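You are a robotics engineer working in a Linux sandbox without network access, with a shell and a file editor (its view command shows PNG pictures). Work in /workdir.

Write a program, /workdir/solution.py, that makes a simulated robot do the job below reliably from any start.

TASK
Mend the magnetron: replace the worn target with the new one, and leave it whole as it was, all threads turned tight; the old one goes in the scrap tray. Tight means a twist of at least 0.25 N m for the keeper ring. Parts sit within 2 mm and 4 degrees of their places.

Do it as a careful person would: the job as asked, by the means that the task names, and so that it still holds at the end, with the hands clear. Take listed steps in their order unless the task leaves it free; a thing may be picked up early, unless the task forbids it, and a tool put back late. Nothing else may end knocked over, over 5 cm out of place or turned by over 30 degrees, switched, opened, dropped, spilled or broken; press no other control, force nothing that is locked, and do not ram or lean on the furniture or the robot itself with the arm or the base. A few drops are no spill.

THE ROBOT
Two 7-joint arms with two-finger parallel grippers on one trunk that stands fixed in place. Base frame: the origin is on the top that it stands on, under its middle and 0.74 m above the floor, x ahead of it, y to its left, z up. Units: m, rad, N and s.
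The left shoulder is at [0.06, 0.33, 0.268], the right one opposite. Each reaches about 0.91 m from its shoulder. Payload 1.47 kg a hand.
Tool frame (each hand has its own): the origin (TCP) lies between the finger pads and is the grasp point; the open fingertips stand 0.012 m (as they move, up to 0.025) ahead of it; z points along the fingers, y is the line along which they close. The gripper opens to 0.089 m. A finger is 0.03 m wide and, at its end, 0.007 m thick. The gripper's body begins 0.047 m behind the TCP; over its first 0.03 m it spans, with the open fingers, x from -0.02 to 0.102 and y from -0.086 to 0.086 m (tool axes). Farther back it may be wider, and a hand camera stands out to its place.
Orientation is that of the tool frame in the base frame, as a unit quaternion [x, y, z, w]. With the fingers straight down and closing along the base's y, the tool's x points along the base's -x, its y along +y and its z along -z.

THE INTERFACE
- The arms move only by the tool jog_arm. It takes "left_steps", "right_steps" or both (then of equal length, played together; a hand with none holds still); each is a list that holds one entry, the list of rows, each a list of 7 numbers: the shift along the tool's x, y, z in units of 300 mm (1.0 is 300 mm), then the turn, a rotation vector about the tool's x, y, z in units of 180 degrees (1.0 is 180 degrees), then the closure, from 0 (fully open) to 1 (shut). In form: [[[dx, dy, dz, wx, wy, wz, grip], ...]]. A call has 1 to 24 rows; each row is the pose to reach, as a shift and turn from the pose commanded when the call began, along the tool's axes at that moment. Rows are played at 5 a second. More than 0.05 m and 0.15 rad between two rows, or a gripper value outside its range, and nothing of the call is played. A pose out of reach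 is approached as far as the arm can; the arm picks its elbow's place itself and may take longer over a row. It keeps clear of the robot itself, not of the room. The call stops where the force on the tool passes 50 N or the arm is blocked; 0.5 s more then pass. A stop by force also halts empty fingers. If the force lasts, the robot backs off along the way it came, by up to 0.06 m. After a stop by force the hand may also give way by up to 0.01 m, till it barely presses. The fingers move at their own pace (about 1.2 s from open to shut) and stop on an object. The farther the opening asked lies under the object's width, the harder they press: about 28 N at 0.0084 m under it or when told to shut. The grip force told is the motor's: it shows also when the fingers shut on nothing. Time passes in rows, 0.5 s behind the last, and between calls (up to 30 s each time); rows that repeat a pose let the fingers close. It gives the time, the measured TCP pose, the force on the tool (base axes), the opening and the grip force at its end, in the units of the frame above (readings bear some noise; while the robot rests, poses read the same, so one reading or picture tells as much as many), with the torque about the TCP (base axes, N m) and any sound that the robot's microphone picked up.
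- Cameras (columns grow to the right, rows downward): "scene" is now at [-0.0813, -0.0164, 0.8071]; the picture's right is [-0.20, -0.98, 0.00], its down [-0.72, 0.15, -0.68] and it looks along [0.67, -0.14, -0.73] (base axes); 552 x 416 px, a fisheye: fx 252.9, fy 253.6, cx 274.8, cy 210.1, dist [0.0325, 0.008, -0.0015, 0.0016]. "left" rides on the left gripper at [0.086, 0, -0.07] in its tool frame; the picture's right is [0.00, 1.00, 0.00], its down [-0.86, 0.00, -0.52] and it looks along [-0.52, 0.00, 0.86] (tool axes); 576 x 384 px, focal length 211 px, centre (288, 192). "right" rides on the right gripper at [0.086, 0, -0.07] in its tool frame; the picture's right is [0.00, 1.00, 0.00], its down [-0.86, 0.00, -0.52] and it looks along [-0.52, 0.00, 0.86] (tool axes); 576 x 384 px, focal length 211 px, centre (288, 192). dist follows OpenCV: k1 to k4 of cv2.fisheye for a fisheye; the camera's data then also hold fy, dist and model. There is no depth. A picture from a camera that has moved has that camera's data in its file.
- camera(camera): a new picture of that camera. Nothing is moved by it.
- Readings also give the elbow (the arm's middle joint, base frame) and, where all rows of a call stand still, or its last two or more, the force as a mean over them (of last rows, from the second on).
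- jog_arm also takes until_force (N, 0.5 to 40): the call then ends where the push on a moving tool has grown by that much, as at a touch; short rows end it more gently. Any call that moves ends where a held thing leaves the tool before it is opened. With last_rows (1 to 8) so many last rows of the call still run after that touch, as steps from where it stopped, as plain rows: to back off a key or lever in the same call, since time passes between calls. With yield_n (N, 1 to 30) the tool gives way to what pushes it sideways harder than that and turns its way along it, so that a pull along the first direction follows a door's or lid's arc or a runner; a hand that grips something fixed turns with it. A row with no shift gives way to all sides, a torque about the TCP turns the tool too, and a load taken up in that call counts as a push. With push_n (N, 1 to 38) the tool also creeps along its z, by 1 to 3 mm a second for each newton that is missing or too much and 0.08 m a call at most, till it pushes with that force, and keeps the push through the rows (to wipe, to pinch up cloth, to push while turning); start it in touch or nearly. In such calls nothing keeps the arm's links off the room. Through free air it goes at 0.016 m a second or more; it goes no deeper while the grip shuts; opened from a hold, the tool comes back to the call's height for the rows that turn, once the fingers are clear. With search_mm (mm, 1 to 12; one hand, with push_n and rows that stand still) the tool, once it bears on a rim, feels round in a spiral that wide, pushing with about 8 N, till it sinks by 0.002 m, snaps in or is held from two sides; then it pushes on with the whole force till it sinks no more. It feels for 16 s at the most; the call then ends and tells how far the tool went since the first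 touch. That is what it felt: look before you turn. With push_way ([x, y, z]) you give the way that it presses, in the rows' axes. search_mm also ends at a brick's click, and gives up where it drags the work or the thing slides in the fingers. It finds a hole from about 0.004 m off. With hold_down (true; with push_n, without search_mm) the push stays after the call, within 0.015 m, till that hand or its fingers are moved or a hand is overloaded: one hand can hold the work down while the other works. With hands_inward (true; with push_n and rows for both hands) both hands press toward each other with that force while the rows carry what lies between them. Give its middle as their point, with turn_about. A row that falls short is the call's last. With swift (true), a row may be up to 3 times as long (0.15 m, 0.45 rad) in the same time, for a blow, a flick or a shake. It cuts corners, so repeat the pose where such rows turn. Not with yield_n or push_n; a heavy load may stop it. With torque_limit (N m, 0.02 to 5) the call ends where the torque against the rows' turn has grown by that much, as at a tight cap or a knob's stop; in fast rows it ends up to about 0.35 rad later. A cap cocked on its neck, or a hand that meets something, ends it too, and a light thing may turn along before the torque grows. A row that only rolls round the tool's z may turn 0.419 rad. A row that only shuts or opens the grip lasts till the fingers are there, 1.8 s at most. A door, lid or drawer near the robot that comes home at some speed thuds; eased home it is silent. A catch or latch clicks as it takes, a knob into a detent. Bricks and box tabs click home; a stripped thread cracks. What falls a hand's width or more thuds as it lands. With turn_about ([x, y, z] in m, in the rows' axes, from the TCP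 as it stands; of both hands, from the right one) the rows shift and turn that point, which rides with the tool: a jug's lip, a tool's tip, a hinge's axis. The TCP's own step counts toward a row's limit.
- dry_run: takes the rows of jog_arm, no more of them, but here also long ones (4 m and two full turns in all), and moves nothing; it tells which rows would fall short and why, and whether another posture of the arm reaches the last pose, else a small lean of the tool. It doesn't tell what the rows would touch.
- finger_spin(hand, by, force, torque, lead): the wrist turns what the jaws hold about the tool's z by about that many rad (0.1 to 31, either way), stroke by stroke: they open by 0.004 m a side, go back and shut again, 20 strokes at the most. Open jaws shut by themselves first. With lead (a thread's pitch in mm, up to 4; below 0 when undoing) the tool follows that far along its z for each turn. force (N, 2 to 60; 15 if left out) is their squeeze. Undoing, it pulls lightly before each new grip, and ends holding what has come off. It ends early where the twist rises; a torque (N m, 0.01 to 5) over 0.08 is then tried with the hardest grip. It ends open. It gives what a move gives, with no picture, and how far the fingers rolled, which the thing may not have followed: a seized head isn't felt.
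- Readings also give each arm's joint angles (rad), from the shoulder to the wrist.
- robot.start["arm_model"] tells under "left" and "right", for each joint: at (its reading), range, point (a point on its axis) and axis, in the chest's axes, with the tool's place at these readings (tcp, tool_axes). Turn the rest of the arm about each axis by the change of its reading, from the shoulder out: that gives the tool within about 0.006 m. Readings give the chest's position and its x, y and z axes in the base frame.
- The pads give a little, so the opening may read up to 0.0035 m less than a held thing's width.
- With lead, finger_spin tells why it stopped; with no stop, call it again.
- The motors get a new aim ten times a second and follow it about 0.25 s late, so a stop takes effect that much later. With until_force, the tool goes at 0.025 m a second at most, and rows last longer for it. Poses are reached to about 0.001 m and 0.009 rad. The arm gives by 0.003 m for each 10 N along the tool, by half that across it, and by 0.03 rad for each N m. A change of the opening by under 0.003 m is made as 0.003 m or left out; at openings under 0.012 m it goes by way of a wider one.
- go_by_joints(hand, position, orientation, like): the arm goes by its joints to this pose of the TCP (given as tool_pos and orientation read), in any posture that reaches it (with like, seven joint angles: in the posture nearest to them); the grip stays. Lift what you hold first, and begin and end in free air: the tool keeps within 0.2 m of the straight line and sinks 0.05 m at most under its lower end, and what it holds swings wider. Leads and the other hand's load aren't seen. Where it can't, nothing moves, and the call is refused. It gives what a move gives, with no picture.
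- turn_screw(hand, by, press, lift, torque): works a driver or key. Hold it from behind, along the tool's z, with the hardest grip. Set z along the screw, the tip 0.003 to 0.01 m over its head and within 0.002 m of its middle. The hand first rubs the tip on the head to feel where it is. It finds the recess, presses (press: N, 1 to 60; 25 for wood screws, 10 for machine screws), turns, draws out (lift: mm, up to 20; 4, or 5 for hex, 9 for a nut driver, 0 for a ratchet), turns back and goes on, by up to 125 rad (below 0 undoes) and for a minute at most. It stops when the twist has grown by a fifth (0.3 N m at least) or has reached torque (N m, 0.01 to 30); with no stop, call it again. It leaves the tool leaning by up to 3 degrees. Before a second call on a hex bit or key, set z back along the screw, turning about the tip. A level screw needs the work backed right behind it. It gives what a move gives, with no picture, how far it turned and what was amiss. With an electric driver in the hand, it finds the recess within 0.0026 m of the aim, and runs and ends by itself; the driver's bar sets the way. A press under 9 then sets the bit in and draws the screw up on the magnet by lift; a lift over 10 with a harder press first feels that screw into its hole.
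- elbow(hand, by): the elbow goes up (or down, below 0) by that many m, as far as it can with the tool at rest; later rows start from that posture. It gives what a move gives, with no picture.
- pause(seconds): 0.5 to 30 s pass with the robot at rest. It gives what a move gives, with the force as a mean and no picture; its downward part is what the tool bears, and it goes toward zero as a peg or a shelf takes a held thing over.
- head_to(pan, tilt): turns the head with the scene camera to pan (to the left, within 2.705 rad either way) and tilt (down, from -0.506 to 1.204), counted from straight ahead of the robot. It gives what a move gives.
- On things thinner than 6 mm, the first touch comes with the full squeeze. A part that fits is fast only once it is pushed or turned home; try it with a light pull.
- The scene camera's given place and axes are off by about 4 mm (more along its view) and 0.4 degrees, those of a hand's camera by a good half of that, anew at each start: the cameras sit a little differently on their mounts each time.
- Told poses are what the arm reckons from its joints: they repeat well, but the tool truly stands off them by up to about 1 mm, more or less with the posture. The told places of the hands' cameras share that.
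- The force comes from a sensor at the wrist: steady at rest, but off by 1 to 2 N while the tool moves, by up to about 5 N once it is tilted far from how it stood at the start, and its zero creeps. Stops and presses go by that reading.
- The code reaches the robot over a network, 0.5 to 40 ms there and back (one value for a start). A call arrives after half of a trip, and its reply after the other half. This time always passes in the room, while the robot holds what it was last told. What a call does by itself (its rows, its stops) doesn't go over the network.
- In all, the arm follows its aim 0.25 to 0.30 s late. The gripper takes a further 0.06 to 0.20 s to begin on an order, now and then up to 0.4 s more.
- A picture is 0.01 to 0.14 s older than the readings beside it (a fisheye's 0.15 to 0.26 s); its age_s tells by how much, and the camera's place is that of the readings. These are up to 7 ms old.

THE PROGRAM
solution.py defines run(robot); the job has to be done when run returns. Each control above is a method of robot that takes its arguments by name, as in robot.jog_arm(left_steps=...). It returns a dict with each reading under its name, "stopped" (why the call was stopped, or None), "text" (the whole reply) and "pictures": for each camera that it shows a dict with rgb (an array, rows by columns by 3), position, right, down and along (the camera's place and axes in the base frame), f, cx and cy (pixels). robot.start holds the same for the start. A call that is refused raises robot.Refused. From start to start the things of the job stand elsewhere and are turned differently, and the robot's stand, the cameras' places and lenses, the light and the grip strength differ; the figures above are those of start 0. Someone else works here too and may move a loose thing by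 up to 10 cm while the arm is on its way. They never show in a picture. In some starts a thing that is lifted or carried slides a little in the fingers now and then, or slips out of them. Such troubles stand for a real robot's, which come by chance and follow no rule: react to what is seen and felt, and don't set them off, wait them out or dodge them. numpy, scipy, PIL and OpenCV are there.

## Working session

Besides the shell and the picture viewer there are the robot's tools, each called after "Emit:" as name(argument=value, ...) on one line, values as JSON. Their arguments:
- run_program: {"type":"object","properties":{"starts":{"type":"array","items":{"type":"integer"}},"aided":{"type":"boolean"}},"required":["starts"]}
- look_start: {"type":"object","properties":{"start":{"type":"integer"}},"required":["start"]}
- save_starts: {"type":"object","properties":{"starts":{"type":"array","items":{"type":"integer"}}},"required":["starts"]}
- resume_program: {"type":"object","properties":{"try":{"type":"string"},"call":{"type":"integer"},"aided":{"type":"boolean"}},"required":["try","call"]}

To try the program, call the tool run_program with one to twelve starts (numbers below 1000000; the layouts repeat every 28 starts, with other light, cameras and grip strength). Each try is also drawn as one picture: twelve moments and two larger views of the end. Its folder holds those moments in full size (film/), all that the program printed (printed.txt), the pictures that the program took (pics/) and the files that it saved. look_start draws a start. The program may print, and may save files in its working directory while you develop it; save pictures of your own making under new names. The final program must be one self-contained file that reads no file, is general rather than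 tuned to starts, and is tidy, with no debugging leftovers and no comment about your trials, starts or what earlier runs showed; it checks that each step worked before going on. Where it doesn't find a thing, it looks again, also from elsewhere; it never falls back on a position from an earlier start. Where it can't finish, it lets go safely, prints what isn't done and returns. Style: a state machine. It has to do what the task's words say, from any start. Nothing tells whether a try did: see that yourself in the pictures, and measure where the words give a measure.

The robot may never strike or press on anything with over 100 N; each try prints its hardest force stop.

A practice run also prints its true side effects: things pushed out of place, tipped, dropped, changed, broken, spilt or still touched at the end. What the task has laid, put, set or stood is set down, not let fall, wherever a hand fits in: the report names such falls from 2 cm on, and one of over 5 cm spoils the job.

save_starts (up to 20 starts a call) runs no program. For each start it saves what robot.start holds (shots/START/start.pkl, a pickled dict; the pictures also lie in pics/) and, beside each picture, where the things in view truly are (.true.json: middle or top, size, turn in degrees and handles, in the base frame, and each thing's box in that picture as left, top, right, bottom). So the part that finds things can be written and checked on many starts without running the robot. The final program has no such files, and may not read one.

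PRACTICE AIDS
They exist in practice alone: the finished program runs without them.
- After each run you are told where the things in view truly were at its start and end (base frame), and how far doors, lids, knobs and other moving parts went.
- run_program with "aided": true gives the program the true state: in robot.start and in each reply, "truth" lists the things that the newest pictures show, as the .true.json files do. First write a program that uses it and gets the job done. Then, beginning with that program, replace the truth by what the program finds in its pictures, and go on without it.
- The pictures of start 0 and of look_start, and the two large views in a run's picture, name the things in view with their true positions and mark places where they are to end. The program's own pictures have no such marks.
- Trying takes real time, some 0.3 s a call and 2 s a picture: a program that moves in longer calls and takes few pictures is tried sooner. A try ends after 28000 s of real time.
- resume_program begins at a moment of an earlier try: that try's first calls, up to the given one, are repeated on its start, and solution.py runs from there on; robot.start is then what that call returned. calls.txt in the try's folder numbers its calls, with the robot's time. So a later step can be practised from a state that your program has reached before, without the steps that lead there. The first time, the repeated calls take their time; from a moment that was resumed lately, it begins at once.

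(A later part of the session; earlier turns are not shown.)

View /workdir/v/sheet.png

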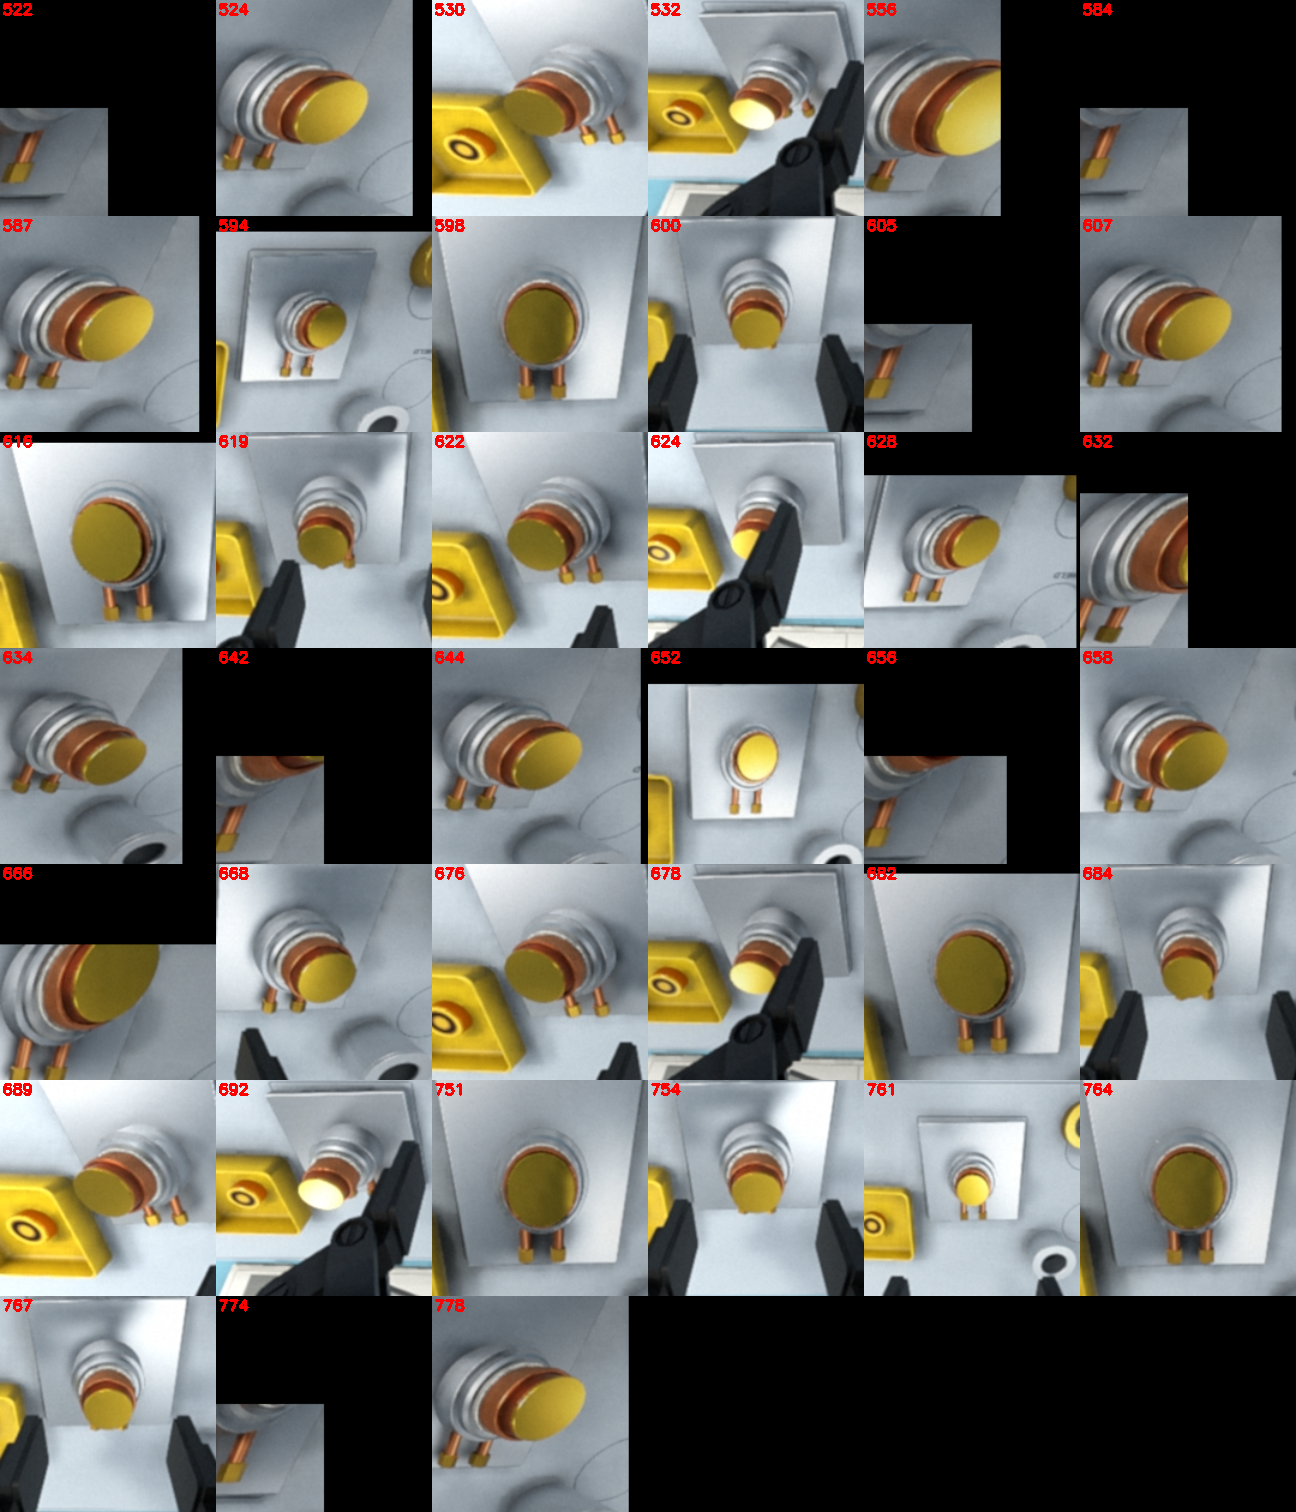

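```bash
cd /workdir; wc -l dev/p1.py dev/p2.py dev/dbg.py; cat dev/p2.py
```

```text
  391 dev/p1.py
  743 dev/p2.py
   50 dev/dbg.py
 1184 total


# ------------------------------------------------------------------------------------- motion

FULL_OPENING = 0.089
SHOULDER = np.array([0.06, -0.33, 0.268])
WORK_POSTURE = [-1.5, -0.35, 1.5, 1.9, 0.35, 1.25, 1.3]
WORK_YAW = np.pi / 2            # the fingers close along x, and the camera is on the right
YAWS = WORK_YAW + np.arange(-9, 31) * 0.1       # what the wrist covers in the working posture
LEANS = np.radians(np.arange(-25, 61, 5))       # at which the gripper's body clears the board
TRAVEL_HEIGHT = 0.14            # of the TCP, at which the fingertips clear the whole kit
LEFT_LIMIT = 0.06               # the leaflet stands beyond this
STRETCH = (0.15, 0.638)         # the least and the most that the arm can do
GAP = 0.013                     # by which the fingers open wider than a part


class Trouble(Exception):
    """A step didn't go as it should."""


def attitude(yaw, lean=0.0):
    """An attitude is a level rotation vector (x, y) that follows a yaw (z) of the downward tool.
    This one leans about the line along which the fingers close, with the camera's side up."""
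    return np.array([-lean * np.sin(yaw), lean * np.cos(yaw), yaw])


def tool_axes(stance):
    return rotation(stance * [1, 1, 0]) @ rotation(stance * UP) @ np.diag([-1.0, 1.0, -1.0])


def stretch(tcp, tool):
    """How far the wrist, 0.247 m behind the TCP and 0.076 m aside, is from the shoulder."""
    x, y, z = (SHOULDER - tcp) @ tool
    return np.hypot(np.hypot(x, y) - 0.076, z + 0.247)


def reaching(tcp, yaw):
    """The attitude at this yaw that leans outward just enough for the arm to reach the place."""
    about = unit(np.cross(tcp - SHOULDER, UP))
    options = [angle * about + yaw * UP for angle in np.radians(np.arange(0, 46, 3))]
    return next((o for o in options if stretch(tcp, tool_axes(o)) < STRETCH[1]), options[-1])


class Hand:
    """One arm, moved in the base frame. It raises Trouble when it is stopped or loses its load."""

    def __init__(self, robot, side):
        self.robot, self.side = robot, side
        self.attitude = self.aim = attitude(0.0)        # as measured, and as last asked for
        self.load, self.span = None, 0.0                # the part held, and its width between the pads
        self.read(robot.start)
        self.closure = max(0.0, 1 - self.opening / FULL_OPENING)

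    @property
    def yaw(self):
        return self.attitude[2]

    def read(self, reply):
        self.tcp = np.array(reply[self.side + "_tool_pos"])
        self.axes = Rotation.from_quat(reply[self.side + "_orientation"]).as_matrix()
        self.opening = reply[self.side + "_width"]
        self.twist = reply[self.side + "_moment"][2]
        self.stopped = reply.get("stopped")
        lean = unit(np.cross(self.axes[:, 2], UP)) * np.arccos(np.clip(-self.axes[2, 2], -1, 1))
        closing = rotation(-lean) @ self.axes[:, 1]
        turned = np.arctan2(-closing[0], closing[1]) - self.yaw
        self.attitude = lean + (self.yaw + (turned + np.pi) % (2 * np.pi) - np.pi) * UP
        if self.load and self.opening < self.span - 0.006:
            name, self.load = self.load.name, None
            raise Trouble(f"the {name} has left the fingers")

    def row(self, position, stance):
        turn = Rotation.from_matrix(self.axes.T @ tool_axes(stance)).as_rotvec()
        return [*((position - self.tcp) @ self.axes / 0.3), *(turn / np.pi)]

    def jog(self, rows, **options):
        rows = [[*map(float, row), self.closure] for row in rows]
        self.read(self.robot.jog_arm(**{self.side + "_steps": [rows]}, **options))

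    def stay(self, rows=1, **options):
        self.jog([[0] * 6] * rows, **options)

    def rest(self):
        self.read(self.robot.pause(seconds=0.5))

    def move(self, goal, stance=None, step=0.04, exact=True, **options):
        """Goes in a straight line. With until_force, returns whether it ended at a touch."""
        goal = np.array(goal, float)
        self.aim = self.aim if stance is None else stance
        for _ in range(8):
            shift, turn = goal - self.tcp, self.aim - self.attitude
            count = 1 + int(max(np.linalg.norm(shift) / step, np.linalg.norm(turn) / 0.12))
            shares = np.arange(1, min(count, 21) + 1) / count
            self.jog([self.row(self.tcp + share * shift, self.attitude + share * turn)
                      for share in shares], **options)
            if self.stopped and "until_force" in options:
                return True
            if self.stopped or shares[-1] == 1:
                break
        short = np.linalg.norm(goal - self.tcp) > 0.005 or np.linalg.norm(self.aim - self.attitude) > 0.1
        if exact and (self.stopped or short):
            raise Trouble(f"the hand didn't get to {np.round(goal, 3)}")
        return False

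    def to_height(self, z, **options):
        return self.move([*self.tcp[:2], z], **options)

    def swing(self, goal, stance, **options):
        """Like move, but a tool that leans far yaws only while upright, as its body would dip."""
        if np.hypot(*self.aim[:2]) > 0.5:
            self.move(self.tcp, self.aim * UP, exact=False)
        if np.hypot(*stance[:2]) > 0.5:
            self.move(goal, stance * UP, **{**options, "exact": False})
        self.move(goal, stance, **options)

    def travel(self, goal, stance=None):
        """Goes to a place over the kit, rising first; without an attitude, as near as it can."""
        above = np.array([*self.tcp[:2], TRAVEL_HEIGHT])
        if self.tcp[2] < TRAVEL_HEIGHT - 0.01:
            self.move(above, exact=False)
        if self.tcp[2] < TRAVEL_HEIGHT - 0.01:
            self.move(above, reaching(above, self.yaw))
        if stance is None:
            self.swing(goal, reaching(np.array(goal), WORK_YAW), exact=False)
        else:
            self.swing(goal, stance)

    def approach(self, goal):
        """Goes down to the goal, slowly enough to stop at anything unforeseen."""
        if self.move(goal, step=0.005, until_force=8):
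            raise Trouble("the hand met something on its way down")

    def align(self, goal):
        """Settles over the goal. The arm ignores tiny steps, so each comes with a small bob."""
        self.move(goal)
        for _ in range(6):
            if np.linalg.norm((goal - self.tcp)[:2]) < 0.0003:
                break
            self.jog([self.row(goal + 0.0016 * UP, self.aim), self.row(goal, self.aim)])

    def roll(self, angle, step, **options):
        """Turns the downward tool about its axis, clockwise from above for a positive angle."""
        count = int(np.ceil(abs(angle) / step))
        self.jog([[0, 0, 0, 0, 0, angle * k / count / np.pi] for k in range(1, count + 1)], **options)
        self.aim = attitude(self.yaw)

    def open(self, span, gap=GAP):
        """Opens a little wider than this span."""
        self.load, self.span = None, span
        self.closure = max(0.0, 1 - (span + gap) / FULL_OPENING)
        self.stay()

    def close_on(self, part):
        self.closure = 1.0
        self.stay()
        if abs(self.opening - self.span) > 0.003:
            raise Trouble(f"the fingers closed to {self.opening:.3f} m, not on the {part.name}")
        self.load = part


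def hand_points(opening):
    """Points on the fingers, the gripper's body and the wrist, in the tool frame."""
    finger = [(0, 0), (0.007, 0), (0.012, 0.02), (0.022, 0.035), (0.035, 0.055)]
    fingers = [[x, side * (opening / 2 + out), tip_length(opening) - back]
               for x in (-0.015, 0, 0.015) for side in (-1, 1) for out, back in finger]
    body = grid(np.linspace(-0.02, 0.102, 8), np.linspace(-0.086, 0.086, 10), [-0.047, -0.077])
    wrist = grid([-0.05], np.linspace(-0.06, 0.06, 7), np.arange(-0.3, -0.08, 0.02))
    return np.vstack([fingers, body, wrist])


@dataclass
class Block:
    """An upright obstacle: a box, grown all round by a radius. A hollow one is only its walls."""
    middle: np.ndarray
    top: float
    half: tuple = (0.0, 0.0)
    turn: float = 0.0
    radius: float = 0.0
    hollow: bool = False

    def distance(self, points):
        level = (points[:, :2] - self.middle[:2]) @ rotation(self.turn * UP)[:2, :2]
        beyond = np.abs(level) - self.half
        aside = np.linalg.norm(np.maximum(beyond, 0), axis=1) + np.minimum(beyond.max(1), 0)
        aside = np.abs(aside) - 0.003 if self.hollow else aside - self.radius
        return np.maximum(aside, points[:, 2] - self.top).min()


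def room(blocks, tool, tcp, span):
    """How far the opened hand keeps from things, up to 6 mm. It is less where the arm is at its
    limits, and where the tool points so far outward that the wrist might flip over."""
    stretches = [stretch(np.array([*tcp[:2], z]), tool) for z in (tcp[2], TRAVEL_HEIGHT)]
    if max(stretches) > STRETCH[1]:
        return -1.0
    outward = unit((tcp - SHOULDER)[:2]) @ tool[:2, 2]
    ease = min(0.2 * (min(stretches) - STRETCH[0]), 0.03 * (0.55 - outward))
    points = tcp + hand_points(span + GAP) @ tool.T
    return min(0.006, ease, *(block.distance(points) for block in blocks))


def by_ends(axis):
    """Whether the fingers close along this axis, given in the tool frame."""
    return abs(axis[1]) > 0.8


def straight(axis):
    """Whether the fingers point along this axis from its top, given in the tool frame."""
    return np.allclose(axis, -UP, atol=0.02)


def grasp(part, pose, tool):
    """Where the TCP has to be for the pads to bear on the part and clear its support, and the span
    between them. A part on its side may be taken by its ends; an upset cover is taken by its rim."""
    span, level, beyond = part.width, part.bite + 0.006, 0.006
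    if by_ends(pose.axis @ tool):
        span, level, beyond = part.height, part.height / 2, 0.018 - part.radius
    elif part is COVER and pose.tilt > 45:
        span, level = 2 * part.radius, part.rims[0]
    tip = pose.middle + (level - part.height / 2) * pose.axis + beyond * tool[:, 2]
    floor = pose.middle[2] - part.depth(pose.axis)
    tip[2] = max(tip[2], floor + 0.003 + 0.015 * abs(tool[2, 0]))
    return tip - tip_length(span) * tool[:, 2], span


def righting_lean(axis):
    """The lean that would stand a held part upright, given its axis in the tool frame."""
    return 0.0 if by_ends(axis) else np.arctan2(axis[0], -axis[2])


# ------------------------------------------------------------------------------------ the job

TIGHT = 0.25                    # N m that the keeper ring needs
TWIST_PROOFS = [(1, 2.0), (2, 1.6), (5, 1.3)]       # so many readings in a row, so far over it
THREAD_START = 0.0645           # height of the ring's foot as the thread takes
STROKE = 3.1                    # of the wrist on the ring, upward from the lowest yaw
TRIES_PER_STEP = 14
SURVEY_PLACES = [(0.56, -0.24), (0.70, -0.22), (0.42, -0.22),
                 (0.56, -0.10), (0.70, -0.10), (0.36, -0.10)]
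BENCH = grid(np.arange(0.15, 0.95, 0.003), np.arange(-0.42, 0.06, 0.003))
PARKING = [(-0.20, 0.02), (-0.11, 0.11), (-0.125, -0.055), (0.0, 0.15), (-0.20, 0.13),
           (-0.21, -0.065), (0.13, -0.06), (0.13, 0.04), (0.09, 0.14)]      # from the magnetron
LIES_ON = {COVER: SHIELD, SHIELD: RING, RING: NEW, NEW: SEAT, WORN: SEAT}


class Goal(Enum):
    BOARD = "on the board"
    TRAY = "in the scrap tray"
    MAGNETRON = "on the magnetron"


PLAN = [(COVER, Goal.BOARD), (SHIELD, Goal.BOARD), (RING, Goal.BOARD), (WORN, Goal.TRAY),
        (NEW, Goal.MAGNETRON), (RING, Goal.MAGNETRON), (SHIELD, Goal.MAGNETRON), (COVER, Goal.MAGNETRON)]


class State(Enum):
    PREPARE = auto()
    SURVEY = auto()
    SIGHT = auto()
    LOCATE = auto()
    GRIP = auto()
    UNSCREW = auto()
    LIFT = auto()
    PARK = auto()
    DISCARD = auto()
    INSERT = auto()
    SCREW = auto()
    TIGHTEN = auto()
    RECOVER = auto()
    FINISH = auto()
    DONE = auto()


class Job:
    """The state machine. Each state is a method of the same name that returns the next state."""

    def __init__(self, robot):
        self.robot = robot
        self.hand = Hand(robot, "right")
        camera = robot.start["pictures"]["right"]["position"]
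        self.mount = np.array([*((camera - self.hand.tcp) @ self.hand.axes), 0, 0, 0])
        self.plan = list(PLAN)
        self.tries = 0
        self.failed = []        # attitudes of the hand at which this step has gone wrong
        self.axis = self.heading = self.home = self.tray = None
        self.poses = {}         # where the parts that aren't fitted were last seen
        self.held = None        # the held part's pose in the tool frame
        self.set_down = False   # the hand has felt the part arrive at its goal

    def run(self):
        state = State.PREPARE
        while state is not State.DONE:
            try:
                state = getattr(self, state.name.lower())()
            except (Trouble, self.robot.Refused) as trouble:
                print(f"{state.name}: {trouble}")
                state = self.after_trouble(state)
        for part, goal in self.plan:
            print(f"Not done: the {part.name} is still to be put {goal.value}.")
        if not self.plan:
            print("The target is replaced and the magnetron is whole again.")

    def after_trouble(self, state):
        self.tries += 1
        closed_on_nothing = self.hand.opening < 0.005
        if state in (State.GRIP, State.PARK) and not closed_on_nothing:
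            self.failed.append(self.hand.aim)
        if state is State.FINISH:
            return State.DONE
        if self.tries > TRIES_PER_STEP + 2 * bool(self.hand.load):
            return State.FINISH
        if state in (State.PREPARE, State.SURVEY):
            return state
        if self.hand.load and state not in (State.UNSCREW, State.SCREW, State.TIGHTEN):
            return State.PARK
        return State.RECOVER

    @property
    def part(self):
        return self.plan[0][0]

    @property
    def goal(self):
        return self.plan[0][1]

    # ---- seeing

    def look(self):
        self.hand.rest()
        picture = self.robot.camera(camera="right")["pictures"]["right"]
        return View(picture, self.hand.tcp, self.hand.axes, self.hand.opening, self.mount)

    def look_at(self, place, ahead, height=TRAVEL_HEIGHT):
        """A view with the TCP that far beyond the place; the camera is 86 mm short of the TCP."""
        self.hand.travel([max(place[0], 0.26), min(place[1], LEFT_LIMIT - 0.1) + ahead, height])
        return self.look()

    def look_around(self, near=None):
        """Yields views of the whole bench, beginning over the given place."""
        places = SURVEY_PLACES
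        if near is not None:
            places = sorted([near, *places], key=lambda p: np.hypot(p[0] - near[0], p[1] - near[1]))
        for place in places:
            yield self.look_at(place, 0.0, 0.26)

    def fitted_pose(self, part):
        return Pose(np.array([*self.axis, part.fitted + part.height / 2]))
< truncated lines 352-439 >
...se.tilt > 4 or abs(slide[2]) > 0.002 or np.linalg.norm(slide) > 0.005:
            raise Trouble(f"the {self.part.name} has shifted in the fingers")
        pose = refine(self.part, [view], Pose(gripped + slide * [1, 1, 0]), level=True)
        self.held.middle[0] = (pose.middle - hand.tcp) @ hand.axes[:, 0]

    # ---- room to work

    def stack_top(self):
        base = LIES_ON[self.part]
        return base.fitted + base.height

    def obstacles(self):
        pipes = self.axis + rotation(self.heading * UP)[:2, 1] * 0.035
        blocks = [Block(self.axis, PLATE_TOP, (PLATE_HALF, PLATE_HALF), self.heading),
                  Block(pipes, 0.037, (0.019, 0.019), self.heading),
                  Block(self.axis, self.stack_top(), radius=0.029),
                  Block(self.tray.middle, TRAY_RIM, TRAY_HALF, self.tray.turn, hollow=True),
                  Block(np.array([self.home[0], LEFT_LIMIT + 0.3]), 0.3, (1.0, 0.3))]
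        return blocks + [Block(pose.middle, pose.middle[2] + part.depth(-pose.axis), radius=part.radius)
                         for part, pose in self.poses.items() if part is not self.part]

    def distrust(self, stance):
        """What an attitude loses, in metres of room, by being near those that have failed."""
        return 0.003 * sum(np.linalg.norm(stance - other) < 0.55 for other in self.failed)

    def grip_attitude(self, pose):
        """The attitude with room for the hand that closes square to the part's axis, lets the part
        be stood upright, and is otherwise nearest to the usual one."""
        blocks = [*self.obstacles(), Block(self.home + BOARD_OFFSET, BOARD - 0.003, BOARD_HALF)]

        def merit(option):
            stance = attitude(*option)
            tool = tool_axes(stance)
            axis = pose.axis @ tool
            skew = np.hypot(axis[0], axis[2]) if by_ends(axis) else abs(axis[1])
            lean = righting_lean(axis)
            left_over = 1.5 if by_ends(axis) else abs(lean - np.clip(lean, LEANS[0], LEANS[-1]))
            return (room(blocks, tool, *grasp(self.part, pose, tool)) - self.distrust(stance)
                    - 0.05 * skew - 0.004 * left_over * (self.goal is not Goal.TRAY)
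                    + 0.002 * straight(axis) - 0.003 * abs(option[1])
                    - 0.0003 * abs(option[0] - WORK_YAW))

        return attitude(*max(grid(YAWS, LEANS), key=merit))

    def parking(self):
        """A free place on the board, and an attitude that rights the held part as far as it can."""
        blocks = self.obstacles()
        lean = np.clip(righting_lean(self.held.axis), LEANS[0], LEANS[-1])
        places = list(self.home + np.roll(PARKING, -(self.tries // 3), 0))

        def merit(option):
            place, stance = places[int(option[0])], attitude(option[1], lean)
            around = min(block.distance(np.array([[*place, BOARD]])) for block in blocks)
            return (room(blocks, tool_axes(stance), self.tcp_for(place, BOARD, stance), self.hand.span)
                    + min(around, 0.045) - 0.0001 * (option[0] + abs(option[1] - WORK_YAW))
                    - self.distrust(stance))

        index, yaw = max(grid(range(len(places)), YAWS[::3]), key=merit)
        return places[int(index)], attitude(yaw, lean)

    # ---- handling

    def tcp_for(self, place, floor, stance=None):
        """Where the TCP has to be for the held part to stand at this place on this floor."""
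        tool = tool_axes(self.hand.aim if stance is None else stance)
        middle = np.array([*place, floor + self.part.depth(tool @ self.held.axis)])
        return middle - tool @ self.held.middle

    def held_pose(self):
        return Pose(self.hand.tcp + self.hand.axes @ self.held.middle, self.hand.axes @ self.held.axis)

    def foot_height(self):
        return self.hand.tcp[2] - self.tcp_for(self.axis, 0.0)[2]

    def carry(self, place, stance):
        """Takes the held part over the place, high enough to clear the magnetron."""
        hand, floor = self.hand, self.stack_top() + 0.016
        if self.foot_height() < floor - 0.002:
            hand.to_height(self.tcp_for(place, floor)[2], step=0.012)
        hand.swing(self.tcp_for(place, floor, stance), stance, step=0.02)

    def lower_onto(self, place, floor):
        """Lowers the held part till it touches, then lets go of it."""
        hand = self.hand
        hand.approach(self.tcp_for(place, floor + 0.016))
        if not hand.move(self.tcp_for(place, floor - 0.014), step=0.002, until_force=3):
            raise Trouble(f"felt nothing under the {self.part.name}")
        self.release()

    def release(self):
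        hand = self.hand
        self.poses[self.part], self.held = self.held_pose(), None
        hand.open(hand.span)
        hand.to_height(hand.tcp[2] + 0.012, step=0.006)

    def regrip_ring(self, yaw, foot):
        hand = self.hand
        hand.open(RING.width)
        goal = np.array([*self.axis, foot + RING.bite + tip_length(RING.width)])
        hand.move(goal, attitude(yaw))
        hand.align(goal)
        hand.close_on(RING)
        self.held.middle = np.array([0, 0, hand.tcp[2] - foot - RING.height / 2])

    # ---- states

    def prepare(self):
        """Takes the left hand out of the way and brings the right arm into its working posture."""
        left, hand = Hand(self.robot, "left"), self.hand
        left.to_height(0.40)
        left.move([0.50, 0.18, 0.40])
        hand.attitude = hand.aim = attitude(WORK_YAW)
        hand.read(self.robot.go_by_joints(
            hand="right", position=[*SURVEY_PLACES[0], 0.30], like=WORK_POSTURE,
            orientation=Rotation.from_matrix(tool_axes(hand.aim)).as_quat().tolist()))
        hand.open(FULL_OPENING)
        return State.SURVEY

    def survey(self):
        """Finds the magnetron by its cover and calibrates the camera on it; then the rest."""
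        for wide in self.look_around():
            found = candidates(COVER, wide, BENCH, [(COVER.fitted, UP)])
            if found and found[0].quality > 0.22:
                break
        else:
            raise Trouble("can't find the magnetron")
        views, place = [wide], found[0].middle * [1, 1, 0]
        for yaw, ahead, z in ((WORK_YAW, 0.0, 0.24), (WORK_YAW, 0.07, 0.14), (0.6, 0.0, 0.135),
                              (0.6, 0.06, 0.135), (2.4, 0.0, 0.135), (2.4, 0.06, 0.135),
                              (4.2, 0.06, 0.135), (4.2, 0.0, 0.135), (WORK_YAW, 0.0, 0.135)):
            self.hand.move(place - ahead * tool_axes(attitude(yaw))[:, 0] + z * UP, attitude(yaw))
            views.append(self.look())
        mount, pose, error = calibrate(views, self.mount, found[0])
        if error > 0.8:
            raise Trouble("the views of the cover don't agree")
        self.mount = mount
        self.axis = self.home = pose.middle[:2]
        self.heading = find_heading(views, self.axis)
        self.locate_tray()
        self.poses[NEW] = self.find(NEW, None)
        self.tries = 0
        return State.SIGHT

    def sight(self):
        """Looks at the place that the part is to go to, while the hand is still empty."""
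        if self.goal is Goal.TRAY:
            self.locate_tray()
        elif self.goal is Goal.MAGNETRON and self.tries and self.off_axis(self.poses[self.part]) > 0.06:
            base = LIES_ON[self.part]
            self.note_axis(self.find(base, self.fitted_pose(base)))
        return State.LOCATE

    def locate(self):
        """Finds the part. If it is at its goal the next step begins, else it is fetched."""
        part, untouched = self.part, self.part not in self.poses
        pose = self.poses[part] = self.find(part, self.poses.get(part) or self.fitted_pose(part))
        done = self.at_goal(pose)
        if untouched and pose.middle[2] > 0.055 or done and self.goal is Goal.MAGNETRON:
            self.note_axis(pose)
        if not done:
            self.tries += 1
            return State.GRIP if self.tries <= TRIES_PER_STEP else State.FINISH
        if self.goal is Goal.MAGNETRON:
            del self.poses[part]
        self.plan.pop(0)
        self.tries, self.failed, self.set_down = 0, [], False
        return State.SIGHT if self.plan else State.FINISH

    def grip(self):
        hand, part = self.hand, self.part
        pose = self.settled(self.poses[part])
        mounted = self.off_axis(pose) < 0.008 and pose.middle[2] > 0.055
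        if mounted and self.off_axis(pose) < 0.002:
            pose.middle[:2] = self.axis
        stance = attitude(WORK_YAW) if mounted else self.grip_attitude(pose)
        tool = tool_axes(stance)
        goal, span = grasp(part, pose, tool)
        self.set_down = False
        hand.open(span, GAP if mounted or room(self.obstacles(), tool, goal, span) > 0.002 else GAP / 2)
        hand.travel([*goal[:2], TRAVEL_HEIGHT], stance)
        overlap = pose.middle[2] + part.depth(-pose.axis) - goal[2] - tip_length(span) * tool[2, 2]
        above = goal + (overlap + 0.008 + 0.015 * abs(tool[2, 0])) * UP
        hand.approach(above)
        hand.align(above)
        if hand.move(goal, step=0.004, until_force=4):
            hand.to_height(hand.tcp[2] + 0.0025)
            if hand.tcp[2] - goal[2] > overlap - 0.002:
                raise Trouble(f"the fingers met something above the {part.name}")
        hand.close_on(part)
        axis = pose.axis @ tool
        axis = unit(axis * ([0, 1, 0] if by_ends(axis) else [1, 0, 1]))
        self.held = Pose((pose.middle - hand.tcp) @ tool * [1, 0, 1], axis)
        return State.UNSCREW if part is RING and mounted and pose.tilt == 0 else State.LIFT

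    def unscrew(self):
        """Undoes the ring stroke by stroke, pressing down so that the magnetron doesn't turn along,
        and pulls lightly after each stroke to feel whether it is off."""
        hand, foot = self.hand, min(self.foot_height(), THREAD_START)
        for stroke in range(12):
            before = hand.tcp[2]
            hand.stay(4, push_n=6, push_way=[0, 0, -1])
            if hand.tcp[2] - before > 0.003:
                return State.LIFT
            self.regrip_ring(YAWS[0], foot)
            if stroke == 0:
                hand.roll(-0.5, 0.1, push_n=12)
            hand.roll(hand.yaw - YAWS[0] - STROKE, 0.3, push_n=5, torque_limit=0.2)
            foot = min(foot + THREAD_PITCH * (hand.yaw - YAWS[0]) / (2 * np.pi), THREAD_START)
        raise Trouble("the keeper ring doesn't come off")

    def lift(self):
        """Draws the part out gently. Only one that is held straight goes on to the magnetron."""
        self.hand.to_height(self.hand.tcp[2] + 0.006, step=0.002)
        if self.goal is Goal.TRAY:
            return State.DISCARD
        return State.INSERT if self.goal is Goal.MAGNETRON and straight(self.held.axis) else State.PARK

    def park(self):
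        """Stands the part on the board."""
        place, stance = self.parking()
        self.carry(place, stance)
        self.lower_onto(place, BOARD)
        return State.LOCATE if self.goal is Goal.BOARD else State.SIGHT

    def discard(self):
        """Lays the part in the scrap tray, once the tray's floor is seen under it."""
        place = self.tray.middle
        self.carry(place, reaching(np.array([*place, TRAVEL_HEIGHT]), WORK_YAW))
        view = self.look()
        pixels = view.project(grid(*(steps(c, 0.03, 0.005) for c in place), [TRAY_FLOOR])[None])
        if view.sample(view.mask("gold"), pixels).sum() < 0.85 * view.sample(view.clear, pixels).sum():
            raise Trouble("the scrap tray isn't where it was")
        self.lower_onto(place, TRAY_FLOOR)
        self.set_down = True
        return State.LOCATE

    def insert(self):
        """Lowers the part into its place, feeling for it if it stops on a rim. The later tries
        go by feel alone, in case it was the look at the hold that kept failing."""
        hand, part = self.hand, self.part
        self.carry(self.axis, attitude(WORK_YAW))
        if self.tries < TRIES_PER_STEP / 2:
            self.measure_hold()
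        home = THREAD_START if part is RING else part.fitted
        hand.align(self.tcp_for(self.axis, self.stack_top() + 0.010))
        if not hand.move(self.tcp_for(self.axis, home - 0.005), step=0.002, until_force=3):
            raise Trouble(f"felt nothing under the {part.name}")
        if self.foot_height() > home + 0.001:
            hand.stay(4, push_n=5, search_mm=3)
        if self.foot_height() > home + (0.001 if part is NEW else 0.0025):
            raise Trouble(f"the {part.name} doesn't go into its place")
        self.note_axis(self.held_pose())
        if part is RING:
            return State.SCREW
        self.release()
        self.set_down = True
        return State.LOCATE

    def screw(self):
        """Runs the ring down its thread, to a little short of its seat."""
        hand, foot, start = self.hand, THREAD_START, YAWS[0] + STROKE
        while foot > RING.fitted + 0.0002:
            self.regrip_ring(start, foot)
            angle = min(STROKE, (foot - RING.fitted) / THREAD_PITCH * 2 * np.pi - 0.4)
            hand.roll(angle, 0.25, push_n=5, torque_limit=0.2)
            foot -= THREAD_PITCH * (start - hand.yaw) / (2 * np.pi)
            if hand.stopped and foot < RING.fitted + 0.001:
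                break
            if hand.stopped:
                raise Trouble("the keeper ring doesn't run down its thread")
        return State.TIGHTEN

    def tighten(self):
        """Turns in small steps till the wrist keeps reading a twist well over the one asked for."""
        hand = self.hand
        for grip in range(6):
            self.regrip_ring(2.8, RING.fitted)
            twists, press = [0.0], {"push_n": 6} if grip > 1 else {}
            while hand.yaw > 1.6 and len(twists) < 40:
                hand.roll(0.04 if twists[-1] > 0.1 else 0.07, 0.07, **press)
                twists.append(hand.twist)
                if any(min(twists[-count:]) > margin * TIGHT for count, margin in TWIST_PROOFS):
                    self.release()
                    self.set_down = True
                    return State.LOCATE
        raise Trouble("the keeper ring doesn't get tight")

    def recover(self):
        """Opens the hand, and notes that a part that it has had is to be looked for under it."""
        hand, part = self.hand, self.part
        if self.held:
            pose = self.poses[part] = Pose(self.held_pose().middle)
            pose.middle[2] = (part.fitted if self.off_axis(pose) < 0.02 else BOARD) + part.height / 2
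            self.held = None
        if hand.closure == 1:
            hand.open(max(hand.opening, hand.span))
        return State.SIGHT

    def finish(self):
        """Sets down what may still be in the hand, and takes the hand clear."""
        hand = self.hand
        if hand.load:
            hand.to_height(BOARD, step=0.003, until_force=3)
            self.release()
        hand.travel([*hand.tcp[:2], 0.25])
        return State.DONE


def run(robot):
    Job(robot).run()
```

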